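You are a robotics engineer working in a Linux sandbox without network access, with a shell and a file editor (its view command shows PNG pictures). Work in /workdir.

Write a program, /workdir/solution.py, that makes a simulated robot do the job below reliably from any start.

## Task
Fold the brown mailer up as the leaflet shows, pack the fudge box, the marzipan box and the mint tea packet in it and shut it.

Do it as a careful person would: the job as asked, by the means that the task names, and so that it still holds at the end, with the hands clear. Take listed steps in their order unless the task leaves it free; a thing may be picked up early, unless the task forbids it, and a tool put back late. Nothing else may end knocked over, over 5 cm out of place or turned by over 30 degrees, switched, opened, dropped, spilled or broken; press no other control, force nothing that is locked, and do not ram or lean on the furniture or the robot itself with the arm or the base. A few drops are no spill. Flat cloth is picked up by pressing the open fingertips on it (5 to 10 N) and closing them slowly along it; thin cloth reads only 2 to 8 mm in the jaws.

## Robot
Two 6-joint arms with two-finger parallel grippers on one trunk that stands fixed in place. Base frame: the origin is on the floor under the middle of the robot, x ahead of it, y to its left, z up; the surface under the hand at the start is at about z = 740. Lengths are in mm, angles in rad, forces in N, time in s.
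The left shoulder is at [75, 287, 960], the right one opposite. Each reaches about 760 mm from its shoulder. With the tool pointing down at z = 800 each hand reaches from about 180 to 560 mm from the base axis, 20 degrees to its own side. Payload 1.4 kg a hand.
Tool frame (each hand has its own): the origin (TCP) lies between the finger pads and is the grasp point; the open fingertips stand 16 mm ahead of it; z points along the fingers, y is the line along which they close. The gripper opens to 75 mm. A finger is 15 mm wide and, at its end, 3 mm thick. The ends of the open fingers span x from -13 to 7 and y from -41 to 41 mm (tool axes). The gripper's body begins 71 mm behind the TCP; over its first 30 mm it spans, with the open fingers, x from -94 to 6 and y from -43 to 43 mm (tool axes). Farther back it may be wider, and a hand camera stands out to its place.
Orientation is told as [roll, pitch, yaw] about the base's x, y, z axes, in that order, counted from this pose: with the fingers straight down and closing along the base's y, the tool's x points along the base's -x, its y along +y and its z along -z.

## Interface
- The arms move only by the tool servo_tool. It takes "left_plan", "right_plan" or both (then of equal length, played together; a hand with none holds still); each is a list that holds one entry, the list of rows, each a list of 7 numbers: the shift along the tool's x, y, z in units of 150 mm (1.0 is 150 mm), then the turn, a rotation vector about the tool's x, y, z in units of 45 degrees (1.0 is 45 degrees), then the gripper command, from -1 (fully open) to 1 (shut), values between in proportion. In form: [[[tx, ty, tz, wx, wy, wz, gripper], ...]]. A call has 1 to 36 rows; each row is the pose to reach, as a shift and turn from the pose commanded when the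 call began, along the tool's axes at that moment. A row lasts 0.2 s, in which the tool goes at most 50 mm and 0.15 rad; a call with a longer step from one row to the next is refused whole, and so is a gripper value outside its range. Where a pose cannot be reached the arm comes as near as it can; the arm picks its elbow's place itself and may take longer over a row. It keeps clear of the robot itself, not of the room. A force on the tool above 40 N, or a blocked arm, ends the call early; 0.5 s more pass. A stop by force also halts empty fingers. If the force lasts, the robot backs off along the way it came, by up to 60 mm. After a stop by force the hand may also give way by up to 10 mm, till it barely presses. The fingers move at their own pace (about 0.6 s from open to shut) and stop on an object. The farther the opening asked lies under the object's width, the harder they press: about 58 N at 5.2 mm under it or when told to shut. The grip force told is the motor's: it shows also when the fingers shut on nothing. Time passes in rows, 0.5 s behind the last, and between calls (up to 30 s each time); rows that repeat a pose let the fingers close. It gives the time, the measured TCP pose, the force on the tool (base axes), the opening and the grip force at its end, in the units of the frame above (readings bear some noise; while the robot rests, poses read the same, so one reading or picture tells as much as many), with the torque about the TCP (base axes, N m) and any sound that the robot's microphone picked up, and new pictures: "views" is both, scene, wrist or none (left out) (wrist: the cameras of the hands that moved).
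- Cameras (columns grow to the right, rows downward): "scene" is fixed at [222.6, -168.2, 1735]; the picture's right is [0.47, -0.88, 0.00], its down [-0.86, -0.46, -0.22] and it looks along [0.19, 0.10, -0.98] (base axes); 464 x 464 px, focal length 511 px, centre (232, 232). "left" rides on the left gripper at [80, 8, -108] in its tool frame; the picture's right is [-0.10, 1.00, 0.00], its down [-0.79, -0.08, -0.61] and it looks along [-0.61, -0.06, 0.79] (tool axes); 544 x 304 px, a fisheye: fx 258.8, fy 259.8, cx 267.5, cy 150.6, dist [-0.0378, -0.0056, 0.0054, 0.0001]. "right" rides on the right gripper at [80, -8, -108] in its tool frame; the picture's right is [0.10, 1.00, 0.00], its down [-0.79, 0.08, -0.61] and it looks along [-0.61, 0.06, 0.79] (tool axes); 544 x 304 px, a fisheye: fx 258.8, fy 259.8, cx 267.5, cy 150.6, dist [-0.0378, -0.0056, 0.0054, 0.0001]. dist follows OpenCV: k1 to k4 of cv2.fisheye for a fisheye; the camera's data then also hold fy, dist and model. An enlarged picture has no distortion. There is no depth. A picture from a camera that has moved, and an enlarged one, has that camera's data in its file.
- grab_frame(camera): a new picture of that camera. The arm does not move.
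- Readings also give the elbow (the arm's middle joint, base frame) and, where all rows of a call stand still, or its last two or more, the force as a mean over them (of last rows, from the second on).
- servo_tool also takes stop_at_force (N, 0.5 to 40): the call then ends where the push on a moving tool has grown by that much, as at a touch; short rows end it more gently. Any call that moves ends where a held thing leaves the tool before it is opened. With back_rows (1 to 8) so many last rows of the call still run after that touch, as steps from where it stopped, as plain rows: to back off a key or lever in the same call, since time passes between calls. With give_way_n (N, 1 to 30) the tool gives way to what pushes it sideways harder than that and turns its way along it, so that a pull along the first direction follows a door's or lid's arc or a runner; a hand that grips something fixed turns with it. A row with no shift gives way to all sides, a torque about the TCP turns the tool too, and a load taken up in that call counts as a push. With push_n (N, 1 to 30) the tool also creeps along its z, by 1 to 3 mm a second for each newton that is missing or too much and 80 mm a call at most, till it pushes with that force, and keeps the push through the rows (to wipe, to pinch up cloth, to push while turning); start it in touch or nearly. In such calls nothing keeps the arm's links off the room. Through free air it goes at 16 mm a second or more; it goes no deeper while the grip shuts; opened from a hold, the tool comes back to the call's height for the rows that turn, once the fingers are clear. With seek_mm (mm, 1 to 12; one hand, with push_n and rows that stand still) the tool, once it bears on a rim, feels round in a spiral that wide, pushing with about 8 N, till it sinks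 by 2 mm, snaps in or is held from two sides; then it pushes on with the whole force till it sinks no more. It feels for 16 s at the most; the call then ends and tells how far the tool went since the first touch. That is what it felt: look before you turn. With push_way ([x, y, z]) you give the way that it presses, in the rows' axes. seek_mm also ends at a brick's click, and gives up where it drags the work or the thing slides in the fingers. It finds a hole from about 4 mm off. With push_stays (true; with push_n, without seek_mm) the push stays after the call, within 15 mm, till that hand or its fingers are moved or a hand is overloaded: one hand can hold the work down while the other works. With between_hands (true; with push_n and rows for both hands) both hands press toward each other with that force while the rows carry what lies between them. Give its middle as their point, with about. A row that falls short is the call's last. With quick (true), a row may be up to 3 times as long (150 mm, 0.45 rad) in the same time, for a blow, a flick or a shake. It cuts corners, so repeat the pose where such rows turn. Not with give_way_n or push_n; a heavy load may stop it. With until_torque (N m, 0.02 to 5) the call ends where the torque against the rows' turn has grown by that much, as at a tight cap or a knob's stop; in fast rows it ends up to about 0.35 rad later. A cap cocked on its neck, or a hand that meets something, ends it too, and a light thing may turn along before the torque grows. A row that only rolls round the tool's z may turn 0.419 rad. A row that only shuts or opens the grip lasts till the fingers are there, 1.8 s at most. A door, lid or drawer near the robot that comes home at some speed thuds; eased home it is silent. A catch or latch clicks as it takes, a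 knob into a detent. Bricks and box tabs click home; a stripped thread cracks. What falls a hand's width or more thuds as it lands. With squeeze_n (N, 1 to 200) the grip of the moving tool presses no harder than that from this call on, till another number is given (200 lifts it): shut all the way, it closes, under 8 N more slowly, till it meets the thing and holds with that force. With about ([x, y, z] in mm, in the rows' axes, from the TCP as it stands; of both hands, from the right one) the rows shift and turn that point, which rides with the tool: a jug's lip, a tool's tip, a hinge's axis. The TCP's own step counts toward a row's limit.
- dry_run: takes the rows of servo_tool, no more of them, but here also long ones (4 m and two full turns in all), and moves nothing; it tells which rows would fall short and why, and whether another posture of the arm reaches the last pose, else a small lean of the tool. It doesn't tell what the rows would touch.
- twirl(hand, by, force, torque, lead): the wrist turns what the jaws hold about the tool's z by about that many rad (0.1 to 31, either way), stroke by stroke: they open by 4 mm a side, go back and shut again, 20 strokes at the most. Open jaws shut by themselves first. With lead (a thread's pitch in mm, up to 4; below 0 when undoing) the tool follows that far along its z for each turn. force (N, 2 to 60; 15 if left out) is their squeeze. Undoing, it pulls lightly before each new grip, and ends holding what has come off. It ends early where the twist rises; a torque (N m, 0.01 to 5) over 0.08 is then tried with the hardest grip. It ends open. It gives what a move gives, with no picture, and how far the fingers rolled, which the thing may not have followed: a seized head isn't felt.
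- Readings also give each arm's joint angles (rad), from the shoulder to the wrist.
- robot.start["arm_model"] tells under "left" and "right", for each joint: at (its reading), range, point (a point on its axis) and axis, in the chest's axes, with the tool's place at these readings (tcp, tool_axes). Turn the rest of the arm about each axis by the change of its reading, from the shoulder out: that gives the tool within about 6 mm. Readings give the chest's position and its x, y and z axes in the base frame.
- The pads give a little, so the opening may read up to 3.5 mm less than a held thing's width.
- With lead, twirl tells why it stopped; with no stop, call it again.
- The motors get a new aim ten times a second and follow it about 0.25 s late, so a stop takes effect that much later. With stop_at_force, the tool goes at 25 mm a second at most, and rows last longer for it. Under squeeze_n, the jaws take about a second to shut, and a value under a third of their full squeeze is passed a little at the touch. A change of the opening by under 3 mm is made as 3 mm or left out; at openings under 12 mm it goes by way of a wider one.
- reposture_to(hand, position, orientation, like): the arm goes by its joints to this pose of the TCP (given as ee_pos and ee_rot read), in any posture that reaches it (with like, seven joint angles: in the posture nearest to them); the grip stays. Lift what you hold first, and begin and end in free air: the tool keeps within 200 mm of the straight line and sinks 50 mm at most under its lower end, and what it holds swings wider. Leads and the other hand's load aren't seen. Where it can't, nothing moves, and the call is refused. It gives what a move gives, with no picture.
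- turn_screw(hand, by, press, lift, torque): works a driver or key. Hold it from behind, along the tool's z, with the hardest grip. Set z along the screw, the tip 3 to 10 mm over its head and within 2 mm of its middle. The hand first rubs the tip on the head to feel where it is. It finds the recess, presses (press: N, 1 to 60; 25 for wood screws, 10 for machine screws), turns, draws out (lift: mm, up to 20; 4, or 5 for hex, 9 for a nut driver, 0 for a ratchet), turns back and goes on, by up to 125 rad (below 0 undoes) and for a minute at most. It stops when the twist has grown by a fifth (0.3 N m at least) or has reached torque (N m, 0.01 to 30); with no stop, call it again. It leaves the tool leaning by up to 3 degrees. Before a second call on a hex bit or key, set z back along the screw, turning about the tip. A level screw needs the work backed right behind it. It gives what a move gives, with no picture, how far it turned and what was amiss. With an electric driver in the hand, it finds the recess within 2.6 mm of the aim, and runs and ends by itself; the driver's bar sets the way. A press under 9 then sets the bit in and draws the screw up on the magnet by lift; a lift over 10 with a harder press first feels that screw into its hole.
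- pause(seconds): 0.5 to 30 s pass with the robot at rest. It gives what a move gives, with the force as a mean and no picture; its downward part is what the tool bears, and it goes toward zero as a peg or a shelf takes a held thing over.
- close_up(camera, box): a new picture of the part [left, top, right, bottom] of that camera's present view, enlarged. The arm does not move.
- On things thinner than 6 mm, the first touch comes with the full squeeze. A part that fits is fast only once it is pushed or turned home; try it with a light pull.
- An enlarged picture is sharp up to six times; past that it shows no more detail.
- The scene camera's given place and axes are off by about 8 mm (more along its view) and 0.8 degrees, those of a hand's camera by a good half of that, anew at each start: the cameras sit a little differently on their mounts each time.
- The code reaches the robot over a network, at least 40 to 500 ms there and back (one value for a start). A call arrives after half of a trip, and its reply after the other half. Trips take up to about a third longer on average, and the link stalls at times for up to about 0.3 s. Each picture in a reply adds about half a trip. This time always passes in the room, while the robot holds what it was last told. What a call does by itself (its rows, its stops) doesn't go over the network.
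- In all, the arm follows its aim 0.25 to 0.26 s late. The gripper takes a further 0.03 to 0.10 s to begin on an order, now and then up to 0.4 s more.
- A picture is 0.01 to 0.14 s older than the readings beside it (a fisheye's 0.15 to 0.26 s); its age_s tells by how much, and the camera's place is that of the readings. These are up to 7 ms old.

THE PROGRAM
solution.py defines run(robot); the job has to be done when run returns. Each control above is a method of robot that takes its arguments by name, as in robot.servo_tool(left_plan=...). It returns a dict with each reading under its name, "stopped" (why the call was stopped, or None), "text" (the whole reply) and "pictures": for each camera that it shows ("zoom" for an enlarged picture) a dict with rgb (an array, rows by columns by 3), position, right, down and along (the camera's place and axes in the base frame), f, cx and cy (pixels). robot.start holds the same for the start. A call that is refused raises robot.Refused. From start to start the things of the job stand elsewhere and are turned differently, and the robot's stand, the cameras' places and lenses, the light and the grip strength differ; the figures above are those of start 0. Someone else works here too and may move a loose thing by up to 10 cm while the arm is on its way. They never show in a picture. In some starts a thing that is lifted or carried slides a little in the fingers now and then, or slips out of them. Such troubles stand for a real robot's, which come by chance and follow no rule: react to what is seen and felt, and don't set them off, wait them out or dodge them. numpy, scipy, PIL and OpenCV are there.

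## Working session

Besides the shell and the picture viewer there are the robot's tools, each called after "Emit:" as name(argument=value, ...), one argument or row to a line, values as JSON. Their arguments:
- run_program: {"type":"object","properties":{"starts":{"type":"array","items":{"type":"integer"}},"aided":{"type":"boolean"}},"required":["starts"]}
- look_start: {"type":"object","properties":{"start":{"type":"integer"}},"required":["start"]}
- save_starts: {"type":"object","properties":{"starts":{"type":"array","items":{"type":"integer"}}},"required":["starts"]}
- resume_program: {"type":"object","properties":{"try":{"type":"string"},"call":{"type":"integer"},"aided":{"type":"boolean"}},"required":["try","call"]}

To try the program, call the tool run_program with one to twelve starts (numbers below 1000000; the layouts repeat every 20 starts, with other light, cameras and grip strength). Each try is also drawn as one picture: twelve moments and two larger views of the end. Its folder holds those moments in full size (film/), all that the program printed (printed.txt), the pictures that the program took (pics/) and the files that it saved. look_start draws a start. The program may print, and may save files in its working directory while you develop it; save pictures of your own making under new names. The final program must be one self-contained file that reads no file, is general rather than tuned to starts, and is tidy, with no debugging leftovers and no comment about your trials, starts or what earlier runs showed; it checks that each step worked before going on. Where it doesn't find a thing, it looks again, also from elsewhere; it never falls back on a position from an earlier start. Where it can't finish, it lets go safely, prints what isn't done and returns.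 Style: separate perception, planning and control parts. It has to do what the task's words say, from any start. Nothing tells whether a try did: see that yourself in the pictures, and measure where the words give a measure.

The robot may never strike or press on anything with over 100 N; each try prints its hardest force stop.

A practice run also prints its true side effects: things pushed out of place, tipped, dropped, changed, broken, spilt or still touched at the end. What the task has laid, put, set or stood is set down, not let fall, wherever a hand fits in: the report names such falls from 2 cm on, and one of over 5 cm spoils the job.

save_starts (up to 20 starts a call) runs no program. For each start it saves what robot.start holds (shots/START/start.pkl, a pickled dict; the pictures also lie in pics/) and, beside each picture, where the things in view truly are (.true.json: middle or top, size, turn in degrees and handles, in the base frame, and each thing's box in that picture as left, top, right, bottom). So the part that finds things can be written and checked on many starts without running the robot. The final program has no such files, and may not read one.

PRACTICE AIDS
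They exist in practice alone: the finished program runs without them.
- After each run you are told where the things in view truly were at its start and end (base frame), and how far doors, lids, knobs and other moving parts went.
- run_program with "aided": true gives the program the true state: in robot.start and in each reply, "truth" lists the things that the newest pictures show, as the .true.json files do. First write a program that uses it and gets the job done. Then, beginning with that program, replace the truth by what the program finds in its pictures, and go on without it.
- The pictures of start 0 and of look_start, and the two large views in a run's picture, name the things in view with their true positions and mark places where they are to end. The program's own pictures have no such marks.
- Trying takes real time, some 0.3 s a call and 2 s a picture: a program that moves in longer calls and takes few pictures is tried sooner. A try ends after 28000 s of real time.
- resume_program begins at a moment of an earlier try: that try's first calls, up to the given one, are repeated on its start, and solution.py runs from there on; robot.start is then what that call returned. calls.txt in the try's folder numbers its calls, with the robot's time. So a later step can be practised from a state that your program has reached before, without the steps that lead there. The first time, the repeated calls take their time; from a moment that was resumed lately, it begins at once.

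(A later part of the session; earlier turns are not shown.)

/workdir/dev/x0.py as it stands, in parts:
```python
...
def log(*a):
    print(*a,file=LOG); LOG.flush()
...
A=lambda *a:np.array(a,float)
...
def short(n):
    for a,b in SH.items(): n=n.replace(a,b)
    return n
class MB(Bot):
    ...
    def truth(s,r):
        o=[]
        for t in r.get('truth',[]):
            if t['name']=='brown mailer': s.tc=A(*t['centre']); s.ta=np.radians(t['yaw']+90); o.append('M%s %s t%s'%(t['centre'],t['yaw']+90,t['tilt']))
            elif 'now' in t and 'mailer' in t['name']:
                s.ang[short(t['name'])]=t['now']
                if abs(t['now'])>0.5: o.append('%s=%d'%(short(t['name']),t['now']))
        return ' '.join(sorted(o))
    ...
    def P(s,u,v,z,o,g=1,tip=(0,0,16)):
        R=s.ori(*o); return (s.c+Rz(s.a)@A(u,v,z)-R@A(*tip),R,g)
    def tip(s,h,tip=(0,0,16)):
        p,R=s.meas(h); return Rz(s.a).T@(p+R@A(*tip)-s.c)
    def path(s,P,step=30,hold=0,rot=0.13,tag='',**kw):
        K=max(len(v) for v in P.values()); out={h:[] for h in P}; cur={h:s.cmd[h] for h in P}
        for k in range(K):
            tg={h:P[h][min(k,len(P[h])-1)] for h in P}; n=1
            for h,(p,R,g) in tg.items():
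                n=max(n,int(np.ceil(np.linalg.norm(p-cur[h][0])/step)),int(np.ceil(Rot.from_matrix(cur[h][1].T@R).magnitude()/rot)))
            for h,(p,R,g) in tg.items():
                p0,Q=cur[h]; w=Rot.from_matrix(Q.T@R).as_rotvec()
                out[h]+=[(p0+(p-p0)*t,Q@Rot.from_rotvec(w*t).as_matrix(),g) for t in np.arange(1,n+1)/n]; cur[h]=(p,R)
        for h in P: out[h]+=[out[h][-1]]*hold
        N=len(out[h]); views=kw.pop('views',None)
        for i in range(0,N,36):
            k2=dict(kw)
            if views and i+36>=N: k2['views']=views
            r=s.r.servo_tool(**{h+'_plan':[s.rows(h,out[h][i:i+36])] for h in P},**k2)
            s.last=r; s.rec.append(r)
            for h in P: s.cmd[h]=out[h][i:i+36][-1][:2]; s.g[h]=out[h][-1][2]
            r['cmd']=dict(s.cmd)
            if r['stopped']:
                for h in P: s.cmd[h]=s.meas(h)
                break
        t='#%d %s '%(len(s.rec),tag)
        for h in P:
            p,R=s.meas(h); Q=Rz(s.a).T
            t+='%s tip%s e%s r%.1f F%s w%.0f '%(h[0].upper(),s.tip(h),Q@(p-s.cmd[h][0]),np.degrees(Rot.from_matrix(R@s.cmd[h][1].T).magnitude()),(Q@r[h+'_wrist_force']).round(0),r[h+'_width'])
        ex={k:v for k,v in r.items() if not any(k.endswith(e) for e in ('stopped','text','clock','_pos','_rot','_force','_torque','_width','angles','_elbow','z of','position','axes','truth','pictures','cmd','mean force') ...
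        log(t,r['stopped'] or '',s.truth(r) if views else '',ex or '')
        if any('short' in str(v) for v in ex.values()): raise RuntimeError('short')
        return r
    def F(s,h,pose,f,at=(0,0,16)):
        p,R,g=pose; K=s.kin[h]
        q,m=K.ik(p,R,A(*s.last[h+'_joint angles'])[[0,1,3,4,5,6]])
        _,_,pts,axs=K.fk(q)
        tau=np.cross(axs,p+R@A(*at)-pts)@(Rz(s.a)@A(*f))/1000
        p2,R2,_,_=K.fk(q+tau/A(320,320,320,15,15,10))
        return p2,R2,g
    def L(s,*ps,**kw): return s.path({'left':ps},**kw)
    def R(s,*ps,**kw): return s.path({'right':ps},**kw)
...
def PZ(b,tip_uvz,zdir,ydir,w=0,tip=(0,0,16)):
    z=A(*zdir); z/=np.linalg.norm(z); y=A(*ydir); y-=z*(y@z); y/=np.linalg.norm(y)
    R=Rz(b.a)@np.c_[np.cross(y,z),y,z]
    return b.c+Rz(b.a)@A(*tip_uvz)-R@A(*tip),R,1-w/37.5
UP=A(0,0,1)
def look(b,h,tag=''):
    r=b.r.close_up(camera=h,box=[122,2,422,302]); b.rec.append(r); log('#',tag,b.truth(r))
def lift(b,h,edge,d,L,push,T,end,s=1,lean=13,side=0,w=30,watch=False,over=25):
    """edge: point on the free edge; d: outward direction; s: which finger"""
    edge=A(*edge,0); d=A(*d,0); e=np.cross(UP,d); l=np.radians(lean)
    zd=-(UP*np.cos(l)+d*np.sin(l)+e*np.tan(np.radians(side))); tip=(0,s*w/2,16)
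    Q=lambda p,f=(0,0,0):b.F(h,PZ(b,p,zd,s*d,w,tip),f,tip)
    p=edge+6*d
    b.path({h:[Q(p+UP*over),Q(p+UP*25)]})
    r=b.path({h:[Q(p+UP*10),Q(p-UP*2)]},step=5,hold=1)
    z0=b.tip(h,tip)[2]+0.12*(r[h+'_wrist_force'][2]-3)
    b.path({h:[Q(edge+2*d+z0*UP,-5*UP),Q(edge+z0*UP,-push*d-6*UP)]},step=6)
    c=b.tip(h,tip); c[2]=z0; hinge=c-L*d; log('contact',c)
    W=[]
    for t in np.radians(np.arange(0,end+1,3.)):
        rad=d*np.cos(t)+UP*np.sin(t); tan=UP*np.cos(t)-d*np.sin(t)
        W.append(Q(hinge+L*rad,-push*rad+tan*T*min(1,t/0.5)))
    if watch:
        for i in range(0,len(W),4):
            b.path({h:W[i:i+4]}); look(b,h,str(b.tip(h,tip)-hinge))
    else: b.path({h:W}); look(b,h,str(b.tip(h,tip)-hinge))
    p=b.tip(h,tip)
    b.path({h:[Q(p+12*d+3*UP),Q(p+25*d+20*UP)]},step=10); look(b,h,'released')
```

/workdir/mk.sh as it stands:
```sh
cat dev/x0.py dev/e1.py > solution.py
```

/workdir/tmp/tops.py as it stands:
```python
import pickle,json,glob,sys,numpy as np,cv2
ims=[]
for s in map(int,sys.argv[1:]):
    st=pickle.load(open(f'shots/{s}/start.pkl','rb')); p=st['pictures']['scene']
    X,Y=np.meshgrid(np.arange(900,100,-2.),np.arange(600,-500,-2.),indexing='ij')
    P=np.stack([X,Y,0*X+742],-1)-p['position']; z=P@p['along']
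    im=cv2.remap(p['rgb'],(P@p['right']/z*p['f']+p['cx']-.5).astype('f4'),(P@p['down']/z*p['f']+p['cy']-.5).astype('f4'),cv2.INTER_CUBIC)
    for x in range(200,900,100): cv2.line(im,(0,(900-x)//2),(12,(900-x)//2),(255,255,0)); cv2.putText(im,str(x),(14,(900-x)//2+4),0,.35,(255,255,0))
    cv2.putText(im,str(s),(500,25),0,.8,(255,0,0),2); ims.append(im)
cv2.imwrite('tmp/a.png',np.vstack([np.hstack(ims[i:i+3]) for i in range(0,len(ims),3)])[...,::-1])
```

View /workdir/tmp/a.png

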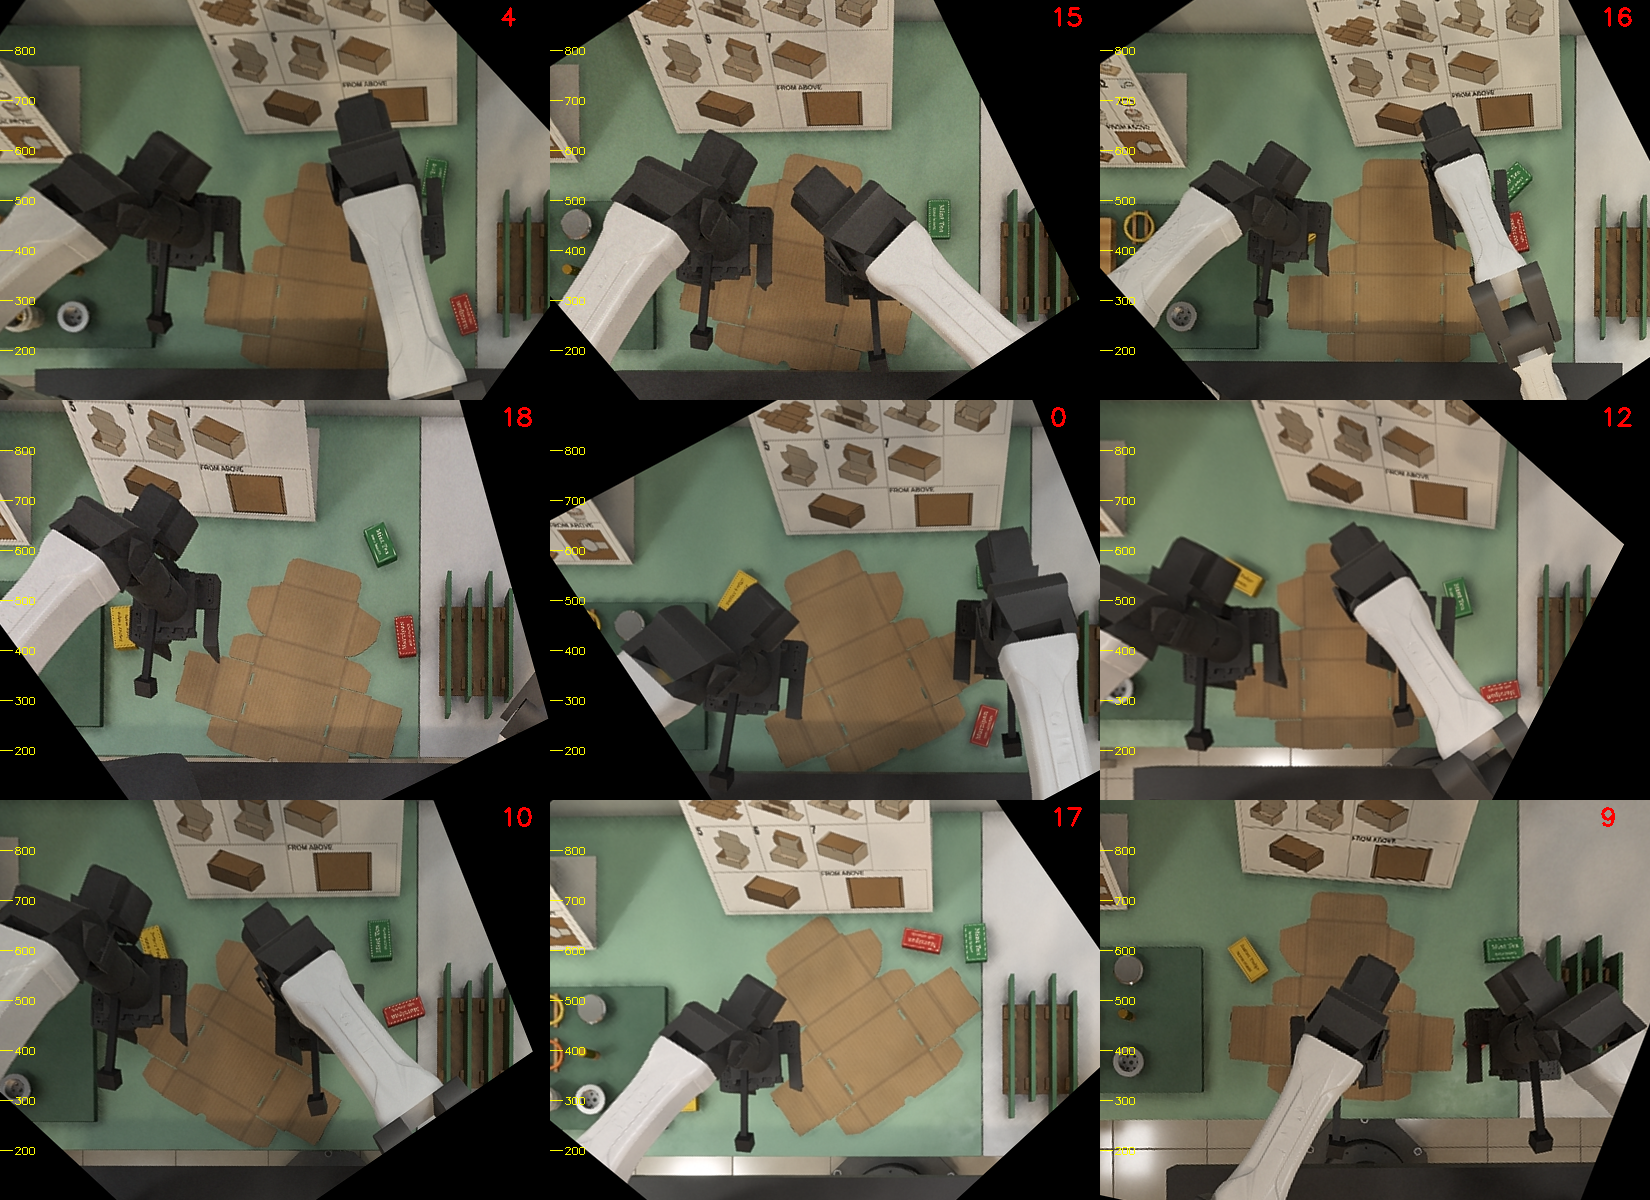

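```bash
cd /workdir
python3 - <<'EOF'
s=open('dev/x0.py').read()
s=s[:s.index('def lift(')]
s+='''def lift(b,h,edge,d,L,push,T,end,s=1,lean=9,side=10,w=30,watch=0,over=25,da=3.):
    edge=A(*edge,0); d=A(*d,0); e=np.cross(UP,d); l=np.radians(lean)
    zd=-(UP*np.cos(l)+d*np.sin(l)+e*np.tan(np.radians(side))); tip=(0,s*w/2,16)
    Q=lambda p,f=(0,0,0):b.F(h,PZ(b,p,zd,s*(d+e*np.tan(np.radians(12*np.sign(side)))),w,tip),f,tip)
    p=edge+7*d
    b.path({h:[Q(p+UP*over),Q(p+UP*25)]})
    r=b.path({h:[Q(p+UP*10),Q(p-UP*2)]},step=5,hold=1)
    z0=b.tip(h,tip)[2]+0.12*(r[h+'_wrist_force'][2]-3)
    b.path({h:[Q(edge+2*d+z0*UP,-5*UP),Q(edge+z0*UP,-push*d-8*UP)]},step=6)
    c=b.tip(h,tip); c[2]=z0; hinge=c-L*d; log('contact',c)
    W=[]
    for t in np.radians(np.arange(0,end+.1,da)):
        rad=d*np.cos(t)+UP*np.sin(t); tan=UP*np.cos(t)-d*np.sin(t)
        W.append(Q(hinge+L*rad,-push*rad+tan*T*min(1,t/0.25)))
    watch=watch or 99
    for i in range(0,len(W),watch): b.path({h:W[i:i+watch]},views='wrist')
    p=b.tip(h,tip)
    b.path({h:[Q(p+4*d),Q(p+25*d)]},step=10,views='wrist')
    return Q,hinge
'''
s=s.replace("t+='%s tip%s e%s r%.1f F%s w%.0f '%(h[0].upper(),s.tip(h),Q@(p-s.cmd[h][0]),np.degrees(Rot.from_matrix(R@s.cmd[h][1].T).magnitude()),(Q@r[h+'_wrist_force']).round(0),r[h+'_width'])","t+='%s%s e%s F%s w%.0f '%(h[0].upper(),s.tip(h).round(),(Q@(p-s.cmd[h][0])).round(),(Q@r[h+'_wrist_force']).round(0),r[h+'_width'])")
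s=s.replace("o.append('M%s %s t%s'%(t['centre'],t['yaw']+90,t['tilt']))","o.append('M%s%d t%s'%(A(*t['centre']),t['yaw']+90,t['tilt']))").replace("'%s=%d'%(short(t['name']),t['now'])","'%s=%.0f'%(short(t['name']),t['now'])")
open('dev/x0.py','w').write(s)
EOF
cat > dev/e1.py <<'EOF'
def main(robot,B):
    b=MB(robot); P=b.P; B.append(b)
    oL=(-45,0,25); oR=(90,0,-8)
    b.path({'left':[P(85,65,150,oL),P(85,65,30,oL)],'right':[P(-128,-50,200,oR),P(-128,-50,25,oR)]})
    b.L(P(85,10,20,oL),P(85,10,-15,oL),step=10,hold=1)
    Q,hg=lift(b,'right',(-121,-30),(-1,0),180,8,2,33,watch=6,da=1.5)
    b.R(Q(A(-135,-30,60)),Q(A(-135,-30,20)),Q(A(-119,-30,6)),step=10,views='wrist')
    b.L(P(85,10,40,oL),P(10,10,50,oL),step=10,views='wrist')
    b.path({'left':[P(10,10,15,oL),P(10,10,-15,oL)],'right':[Q(A(-117,-30,6),(2,0,0)),Q(A(-117,-30,6),(7,0,0))]},step=5,views='wrist')
    for u,z in((-112,15),(-102,25),(-88,35)):
        b.R(Q(A(u,-30,z),(6,0,1)),step=6,views='wrist')
    b.R(Q(A(-135,-30,35)),step=10,views='wrist')
EOF
sh mk.sh
```

```text
(no output)
```

Emit:
run_program(
  starts=[5],
  aided=true,
)

```text
start 5: the program ran to its end; ended at 18 s after 8 calls; force stops 0; side effects: gift box back is still touched; picture: runs/024_start5/film.png
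truly, at the start (base frame, mm): brown mailer middle [386.0, 24.0, 741.0], turned -97.0 degrees; fudge box middle [598.0, 234.0, 749.0], turned -13.0 degrees; brown mailer inside top [390.0, 23.0, 743.0], turned -97.0 degrees; marzipan box middle [415.0, -254.0, 749.0], turned -15.0 degrees; mint tea packet middle [544.0, -218.0, 749.0], turned 103.0 degrees; waste strainer middle [361.0, 481.0, 765.0], turned -90.0 degrees; waste bowl middle [361.0, 571.0, 780.0], turned -90.0 degrees; brown mailer right inner wall middle [362.0, -169.0, 741.0], turned to 0.0 degrees (shut 90.0, open 0.0); brown mailer right front ear middle [283.0, -80.0, 741.0], turned to -0.0 degrees (shut 90.0, open 0.0); brown mailer right wall top middle [366.0, -135.0, 741.0], turned to 0.0 degrees (shut 90.0, open 0.0); brown mailer right outer wall middle [370.0, -100.0, 741.0], turned to -0.0 degrees (shut 90.0, open 0.0); thumb screw middle [451.0, 481.0, 779.0], turned -90.0 degrees; brown mailer right back ear middle [460.0, -103.0, 741.0], turned to 0.0 degrees (shut 90.0, open 0.0); waste gasket middle [451.0, 571.0, 765.0], turned -90.0 degrees; brown mailer front wall middle [297.0, 35.0, 741.0], turned to 0.0 degrees (shut 90.0, open 0.0); long slat middle [461.0, -353.0, 770.0], turned -180.0 degrees
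truly, at the end (base frame, mm): brown mailer middle [387.0, 23.0, 742.0], turned -97.0 degrees; fudge box middle [598.0, 234.0, 749.0], turned -13.0 degrees; brown mailer inside top [391.0, 23.0, 743.0], turned -97.0 degrees; marzipan box middle [415.0, -254.0, 749.0], turned -15.0 degrees; mint tea packet middle [544.0, -218.0, 749.0], turned 103.0 degrees; brown mailer back wall middle [477.0, 12.0, 741.0], turned to 0.1 degrees (shut 90.0, open 0.0); brown mailer left back ear middle [489.0, 128.0, 742.0], turned to 0.0 degrees (shut 90.0, open 0.0); brown mailer front wall middle [297.0, 34.0, 742.0], turned to -0.1 degrees (shut 90.0, open 0.0); brown mailer lid middle [565.0, 1.0, 742.0], turned to 0.0 degrees (shut 90.0, open 0.0); brown mailer left lid wing middle [578.0, 106.0, 742.0], turned to 0.1 degrees (shut 90.0, open 0.0); brown mailer left outer wall middle [402.0, 147.0, 742.0], turned to 0.0 degrees (shut 90.0, open 0.0); brown mailer right front ear middle [284.0, -81.0, 742.0], turned to -0.1 degrees (shut 90.0, open 0.0); brown mailer right back ear middle [461.0, -103.0, 742.0], turned to 0.0 degrees (shut 90.0, open 0.0); brown mailer right lid wing middle [552.0, -104.0, 742.0], turned to 0.0 degrees (shut 90.0, open 0.0); brown mailer right outer wall middle [371.0, -101.0, 742.0], turned to 0.0 degrees (shut 90.0, open 0.0); brown mailer left wall top middle [406.0, 182.0, 742.0], turned to -0.0 degrees (shut 90.0, open 0.0)
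truly, parts that move: brown mailer right inner wall turns from 90 (shut) to 0 (open) degrees: 0 at the start, 0 to 0 on the way, 0 at the end; brown mailer right front ear turns from 90 (shut) to 0 (open) degrees: -0 at the start, -0.1 to -0 on the way, -0.1 at the end; brown mailer right wall top turns from 90 (shut) to 0 (open) degrees: 0 at the start, 0 to 0 on the way, 0 at the end; brown mailer right outer wall turns from 90 (shut) to 0 (open) degrees: -0 at the start, -0 to 2.2 on the way, 0 at the end; brown mailer right back ear turns from 90 (shut) to 0 (open) degrees: 0 at the start, 0 to 0 on the way, 0 at the end; brown mailer front wall turns from 90 (shut) to 0 (open) degrees: 0 at the start, -0.1 to 5.9 on the way, -0.1 at the end; brown mailer left back ear turns from 90 (shut) to 0 (open) degrees: 0 at the start, 0 to 0 on the way, 0 at the end; brown mailer back wall turns from 90 (shut) to 0 (open) degrees: -0 at the start, -0 to 13.6 on the way, 0.1 at the end
```

```bash
cd /workdir; ./lg "" 200
```

```text
#1 L[83 67 33] e[-2 2 3] F[-1 -0 2] w0 R[-130 -56 28] e[-2 -5 3] F[-1 1 2] w0  
#2 L[82 10 2] e[-3 0 16] F[1 5 24] w0  
#3 R[-116 -27 29] e[-2 -0 1] F[0 -0 2] w30  
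#4 R[-115 -29 4] e[-2 -1 4] F[-2 -3 10] w30  
#5 R[-106 -29 5] e[-18 -3 -2] F[-9 -5 6] w30  contact [-120.3 -31.6 2.6] 
#6 R[-103 -29 27] e[-21 -6 -9] F[-6 1 -3] w30 Lout=1 M[387 23 748]-7 t6 Rout=1 bW=6 fW=2  
#7 R[-97 -30 54] e[-22 -6 -9] F[-7 -1 -4] w30 Lout=2 M[389 23 755]-7 t14 Rout=2 bW=14 fW=6  
#8 R[-68 -22 83] e[-3 1 -6] F[-1 -0 -3] w30 M[387 23 742]-7 t0 {'right hand out of reach, approached as far as the arm can': 'row 6 (row 6: the arm would meet the other arm; short by 4.0 mm and 0.0 ra
```

```bash
cd /workdir
cat > dev/e1.py <<'EOF'
def main(robot,B):
    b=MB(robot); P=b.P; B.append(b)
    oL=(-45,0,25)
    b.path({'left':[P(90,65,150,oL),P(90,65,30,oL)],'right':[P(85,-150,150,(0,0,0))]})
    b.L(P(90,40,20,oL),P(90,40,-18,oL),step=10,hold=1)
    Q,hg=lift(b,'right',(85,-144),(0,-1),54,11,3,45,s=-1,side=-10,watch=4,over=60)
    oR=(0,-5,-25)
    for t in (60,90,120):
        t=np.radians(t); z=32; v=-90-z/np.tan(t)-4
        b.R(P(85,-160,z,oR),step=10); b.R(P(85,-155,6,oR),P(85,-140,10,oR),P(85,v,z,(0,-5,-15)),P(85,v+8,z,(0,-5,-10)),step=8,hold=1,views='wrist')
        b.R(P(85,-160,z,oR),step=10,views='wrist')
    b.R(P(85,-160,z,oR),hold=30,views='wrist')
EOF
sh mk.sh
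```

```text
(no output)
```

Emit:
run_program(
  starts=[5],
  aided=true,
)

```text
start 5: the program ran to its end; ended at 47 s after 20 calls; force stops 0; side effects: gift box back is still touched; picture: runs/025_start5/film.png
truly, at the start (base frame, mm): brown mailer middle [386.0, 24.0, 741.0], turned -97.0 degrees; fudge box middle [598.0, 234.0, 749.0], turned -13.0 degrees; brown mailer inside top [390.0, 23.0, 743.0], turned -97.0 degrees; marzipan box middle [415.0, -254.0, 749.0], turned -15.0 degrees; mint tea packet middle [544.0, -218.0, 749.0], turned 103.0 degrees; waste strainer middle [361.0, 481.0, 765.0], turned -90.0 degrees; waste bowl middle [361.0, 571.0, 780.0], turned -90.0 degrees; brown mailer right inner wall middle [362.0, -169.0, 741.0], turned to 0.0 degrees (shut 90.0, open 0.0); brown mailer right front ear middle [283.0, -80.0, 741.0], turned to -0.0 degrees (shut 90.0, open 0.0); brown mailer right wall top middle [366.0, -135.0, 741.0], turned to 0.0 degrees (shut 90.0, open 0.0); brown mailer right outer wall middle [370.0, -100.0, 741.0], turned to -0.0 degrees (shut 90.0, open 0.0); thumb screw middle [451.0, 481.0, 779.0], turned -90.0 degrees; brown mailer right back ear middle [460.0, -103.0, 741.0], turned to 0.0 degrees (shut 90.0, open 0.0); waste gasket middle [451.0, 571.0, 765.0], turned -90.0 degrees; brown mailer front wall middle [297.0, 35.0, 741.0], turned to 0.0 degrees (shut 90.0, open 0.0); long slat middle [461.0, -353.0, 770.0], turned -180.0 degrees
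truly, at the end (base frame, mm): brown mailer middle [386.0, 24.0, 742.0], turned -97.0 degrees; fudge box middle [598.0, 234.0, 749.0], turned -13.0 degrees; brown mailer inside top [390.0, 23.0, 743.0], turned -97.0 degrees; marzipan box middle [415.0, -254.0, 749.0], turned -15.0 degrees; mint tea packet middle [544.0, -218.0, 749.0], turned 103.0 degrees; brown mailer back wall middle [476.0, 12.0, 741.0], turned to -0.0 degrees (shut 90.0, open 0.0); brown mailer left back ear middle [489.0, 128.0, 742.0], turned to 0.0 degrees (shut 90.0, open 0.0); brown mailer right back ear middle [462.0, -87.0, 766.0], turned to 66.7 degrees (shut 90.0, open 0.0); brown mailer right wall top middle [366.0, -135.0, 742.0], turned to -0.0 degrees (shut 90.0, open 0.0); brown mailer right inner wall middle [362.0, -169.0, 742.0], turned to -0.0 degrees (shut 90.0, open 0.0); brown mailer right outer wall middle [371.0, -100.0, 742.0], turned to 0.0 degrees (shut 90.0, open 0.0); brown mailer lid middle [564.0, 1.0, 742.0], turned to 0.0 degrees (shut 90.0, open 0.0); brown mailer left lid wing middle [578.0, 105.0, 742.0], turned to 0.1 degrees (shut 90.0, open 0.0); brown mailer left outer wall middle [402.0, 148.0, 742.0], turned to 0.0 degrees (shut 90.0, open 0.0); brown mailer right lid wing middle [552.0, -104.0, 742.0], turned to 0.1 degrees (shut 90.0, open 0.0); brown mailer left wall top middle [407.0, 182.0, 742.0], turned to -0.0 degrees (shut 90.0, open 0.0)
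truly, parts that move: brown mailer right inner wall turns from 90 (shut) to 0 (open) degrees: 0 at the start, 0 to 0 on the way, -0 at the end; brown mailer right front ear turns from 90 (shut) to 0 (open) degrees: -0 at the start, -0 to -0 on the way, -0 at the end; brown mailer right wall top turns from 90 (shut) to 0 (open) degrees: 0 at the start, 0 to 0 on the way, -0 at the end; brown mailer right outer wall turns from 90 (shut) to 0 (open) degrees: -0 at the start, -0 to -0 on the way, 0 at the end; brown mailer right back ear turns from 90 (shut) to 0 (open) degrees: 0 at the start, 0 to 131.4 on the way, 66.7 at the end; brown mailer front wall turns from 90 (shut) to 0 (open) degrees: 0 at the start, 0 to 0 on the way, 0 at the end; brown mailer left back ear turns from 90 (shut) to 0 (open) degrees: 0 at the start, 0 to 0 on the way, 0 at the end; brown mailer back wall turns from 90 (shut) to 0 (open) degrees: -0 at the start, -0 to -0 on the way, -0 at the end
```

```bash
cd /workdir; ./lg "" 200
```

```text
#1 L[86 68 33] e[-4 3 3] F[-1 -1 2] w0 R[86 -148 151] e[1 2 1] F[-10 -4 -2] w0  
#2 L[87 41 1] e[-3 1 19] F[-2 7 26] w0  
#3 R[85 -140 30] e[-2 -3 3] F[-0 0 3] w30  
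#4 R[87 -139 3] e[-1 -2 2] F[-1 -1 6] w30  
#5 R[85 -128 3] e[-6 -27 -5] F[-4 -12 9] w31  contact [82.5 -142.4 0.5] 
#6 R[86 -126 9] e[-7 -34 -15] F[1 -11 -4] w31 M[386 24 742]-7 t0 Rbear=3  
#7 R[86 -125 20] e[-7 -34 -14] F[3 -12 -2] w31 M[386 24 742]-7 t0 Rbear=16  
#8 R[85 -121 30] e[-6 -33 -11] F[1 -12 1] w31 M[386 24 742]-7 t0 Rbear=27  
#9 R[85 -116 39] e[-5 -31 -8] F[-2 -10 4] w31 M[386 24 742]-7 t0 Rbear=39  
#10 R[83 -142 36] e[-2 -1 -3] F[5 4 -2] w30 M[386 24 742]-7 t0 Rbear=16  
#11 R[86 -164 32] e[0 -3 0] F[-1 -0 2] w0  
#12 R[81 -130 33] e[-3 -24 1] F[-5 -12 7] w0 M[386 24 742]-7 t0 Rbear=44  
#13 R[83 -164 28] e[-2 -3 -4] F[7 1 -2] w0 M[386 24 742]-7 t0 Rbear=19  
#14 R[83 -162 29] e[-2 -2 -3] F[7 1 -2] w0  
#15 R[81 -122 37] e[-4 -34 5] F[-3 -15 16] w0 M[386 24 742]-7 t0 Rbear=56  
#16 R[83 -162 29] e[-2 -2 -3] F[6 1 -2] w0 M[386 24 742]-7 t0 Rbear=25  
#17 R[82 -162 30] e[-2 -2 -2] F[6 2 -2] w0  
#18 R[86 -68 33] e[1 -0 1] F[-6 -6 1] w0 M[386 24 742]-7 t0 Rbear=131  
#19 R[83 -162 29] e[-2 -2 -3] F[6 2 -2] w0 M[386 24 742]-7 t0 Rbear=67  
#20 R[83 -161 29] e[-2 -1 -2] F[5 1 -3] w0 M[386 24 742]-7 t0 Rbear=67 
```

```bash
cd /workdir
cat > dev/e1.py <<'EOF'
def main(robot,B):
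    b=MB(robot,(386,24),-7); P=b.P; B.append(b)
    b.cmd['right']=P(85,-160,32,(0,-5,-25))[:2]
    oR=(0,-5,-25)
    def push(v,z,hold,o=oR):
        b.R(P(85,-140,10,oR),P(85,-120,22,oR),P(85,v,z,o),step=8,hold=1,views='wrist')
        if hold: robot.pause(seconds=hold); look(b,'right','held')
        b.R(P(85,-150,z,oR),step=10,views='wrist')
    push(-85,32,0); push(-85,32,0); push(-85,32,25); push(-85,32,0)
    push(-60,32,0); push(-60,32,25)
    b.R(P(85,-120,22,oR),P(85,-60,32,oR),P(85,-50,20,oR),step=8,hold=1,views='wrist')
    b.R(P(85,-50,5,oR),step=8,hold=1,views='wrist')
    b.R(P(85,-50,-4,oR),step=8,hold=1,views='wrist')
    b.R(P(85,-55,32,oR),P(85,-150,40,oR),step=8,hold=1,views='wrist')
EOF
sh mk.sh
```

```text
(no output)
```

Emit:
resume_program(
  try="025_start5",
  call=16,
  aided=true,
)

```text
start 5: the program ran to its end; ended at 128 s after 20 calls; force stops 0; side effects: gift box back is still touched; picture: runs/026_start5/film.png
truly, at the start (base frame, mm): brown mailer middle [386.0, 24.0, 741.0], turned -97.0 degrees; fudge box middle [598.0, 234.0, 749.0], turned -13.0 degrees; brown mailer inside top [390.0, 23.0, 743.0], turned -97.0 degrees; marzipan box middle [415.0, -254.0, 749.0], turned -15.0 degrees; mint tea packet middle [544.0, -218.0, 749.0], turned 103.0 degrees; waste strainer middle [361.0, 481.0, 765.0], turned -90.0 degrees; waste bowl middle [361.0, 571.0, 780.0], turned -90.0 degrees; brown mailer right inner wall middle [362.0, -169.0, 741.0], turned to 0.0 degrees (shut 90.0, open 0.0); brown mailer right front ear middle [283.0, -80.0, 741.0], turned to -0.0 degrees (shut 90.0, open 0.0); brown mailer right wall top middle [366.0, -135.0, 741.0], turned to 0.0 degrees (shut 90.0, open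 0.0); brown mailer right outer wall middle [370.0, -100.0, 741.0], turned to -0.0 degrees (shut 90.0, open 0.0); thumb screw middle [451.0, 481.0, 779.0], turned -90.0 degrees; brown mailer right back ear middle [460.0, -103.0, 741.0], turned to 0.0 degrees (shut 90.0, open 0.0); waste gasket middle [451.0, 571.0, 765.0], turned -90.0 degrees; brown mailer front wall middle [297.0, 35.0, 741.0], turned to 0.0 degrees (shut 90.0, open 0.0); long slat middle [461.0, -353.0, 770.0], turned -180.0 degrees
truly, at the end (base frame, mm): brown mailer middle [388.0, 36.0, 742.0], turned -98.0 degrees; fudge box middle [598.0, 234.0, 749.0], turned -13.0 degrees; brown mailer inside top [391.0, 36.0, 743.0], turned -98.0 degrees; marzipan box middle [415.0, -254.0, 749.0], turned -15.0 degrees; mint tea packet middle [544.0, -218.0, 749.0], turned 103.0 degrees; brown mailer back wall middle [477.0, 24.0, 741.0], turned to 0.0 degrees (shut 90.0, open 0.0); brown mailer right back ear middle [460.0, -90.0, 747.0], turned to 12.3 degrees (shut 90.0, open 0.0); brown mailer left back ear middle [492.0, 139.0, 742.0], turned to 0.2 degrees (shut 90.0, open 0.0); brown mailer right wall top middle [366.0, -122.0, 742.0], turned to 0.0 degrees (shut 90.0, open 0.0); brown mailer right inner wall middle [361.0, -156.0, 742.0], turned to -0.0 degrees (shut 90.0, open 0.0); brown mailer lid middle [565.0, 12.0, 742.0], turned to 0.1 degrees (shut 90.0, open 0.0); brown mailer right outer wall middle [371.0, -88.0, 742.0], turned to 0.0 degrees (shut 90.0, open 0.0); brown mailer left lid wing middle [580.0, 116.0, 742.0], turned to 0.1 degrees (shut 90.0, open 0.0); brown mailer left outer wall middle [404.0, 160.0, 742.0], turned to 0.0 degrees (shut 90.0, open 0.0); brown mailer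 right lid wing middle [552.0, -93.0, 742.0], turned to 0.1 degrees (shut 90.0, open 0.0); brown mailer left wall top middle [409.0, 195.0, 742.0], turned to -0.0 degrees (shut 90.0, open 0.0)
truly, parts that move: brown mailer right inner wall turns from 90 (shut) to 0 (open) degrees: 0 at the start, 0 to 0 on the way, -0 at the end; brown mailer right front ear turns from 90 (shut) to 0 (open) degrees: -0 at the start, -0 to -0 on the way, -0 at the end; brown mailer right wall top turns from 90 (shut) to 0 (open) degrees: 0 at the start, 0 to 0 on the way, 0 at the end; brown mailer right outer wall turns from 90 (shut) to 0 (open) degrees: -0 at the start, -0 to -0 on the way, 0 at the end; brown mailer right back ear turns from 90 (shut) to 0 (open) degrees: 0 at the start, 0 to 56.4 on the way, 12.3 at the end; brown mailer front wall turns from 90 (shut) to 0 (open) degrees: 0 at the start, 0 to 0 on the way, 0 at the end; brown mailer left back ear turns from 90 (shut) to 0 (open) degrees: 0 at the start, 0 to 0.2 on the way, 0.2 at the end; brown mailer back wall turns from 90 (shut) to 0 (open) degrees: -0 at the start, -0 to -0 on the way, 0 at the end
```

```bash
cd /workdir; ./lg "" 200 | sed 's/M\[[^]]*\][-0-9]* t0//'
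```

```text
#1 R[79 -127 26] e[-6 -40 -6] F[-4 -23 17] w0  Rbear=43  
#2 R[83 -151 30] e[-2 -1 -2] F[6 1 -3] w0  Rbear=25  
#3 R[80 -127 26] e[-5 -39 -6] F[-4 -22 15] w0  Rbear=43  
#4 R[83 -150 29] e[-2 0 -3] F[6 3 -3] w0  Rbear=25  
#5 R[80 -127 25] e[-5 -40 -6] F[-4 -23 16] w0  Rbear=42  
# held  Rbear=43 
#7 R[84 -151 29] e[-1 -1 -2] F[6 2 -3] w0  Rbear=25  
#8 R[80 -127 25] e[-5 -40 -6] F[-5 -22 15] w0  Rbear=42  
#9 R[83 -151 30] e[-2 -1 -2] F[6 2 -1] w0  Rbear=25  
#10 R[79 -126 20] e[-6 -62 -11] F[-4 -28 16] w0  Rbear=36  
#11 R[83 -151 29] e[-2 -1 -3] F[6 4 -3] w0  Rbear=25  
#12 R[79 -127 20] e[-6 -63 -11] F[-4 -28 15] w0  Rbear=34  
# held  Rbear=34 
#14 R[84 -151 29] e[-1 -1 -3] F[6 3 -3] w0  Rbear=25  
#15 R[84 -54 20] e[-2 -3 -0] F[-7 -3 1] w0  Rbear=12  
#16 R[86 -52 6] e[1 -2 1] F[-1 0 3] w0  Rbear=12  
#17 R[84 -51 3] e[-1 -1 7] F[-5 -8 14] w0  Rbear=12  
#18 R[87 -150 37] e[2 -0 -3] F[6 3 -3] w0  Rbear=12 
```

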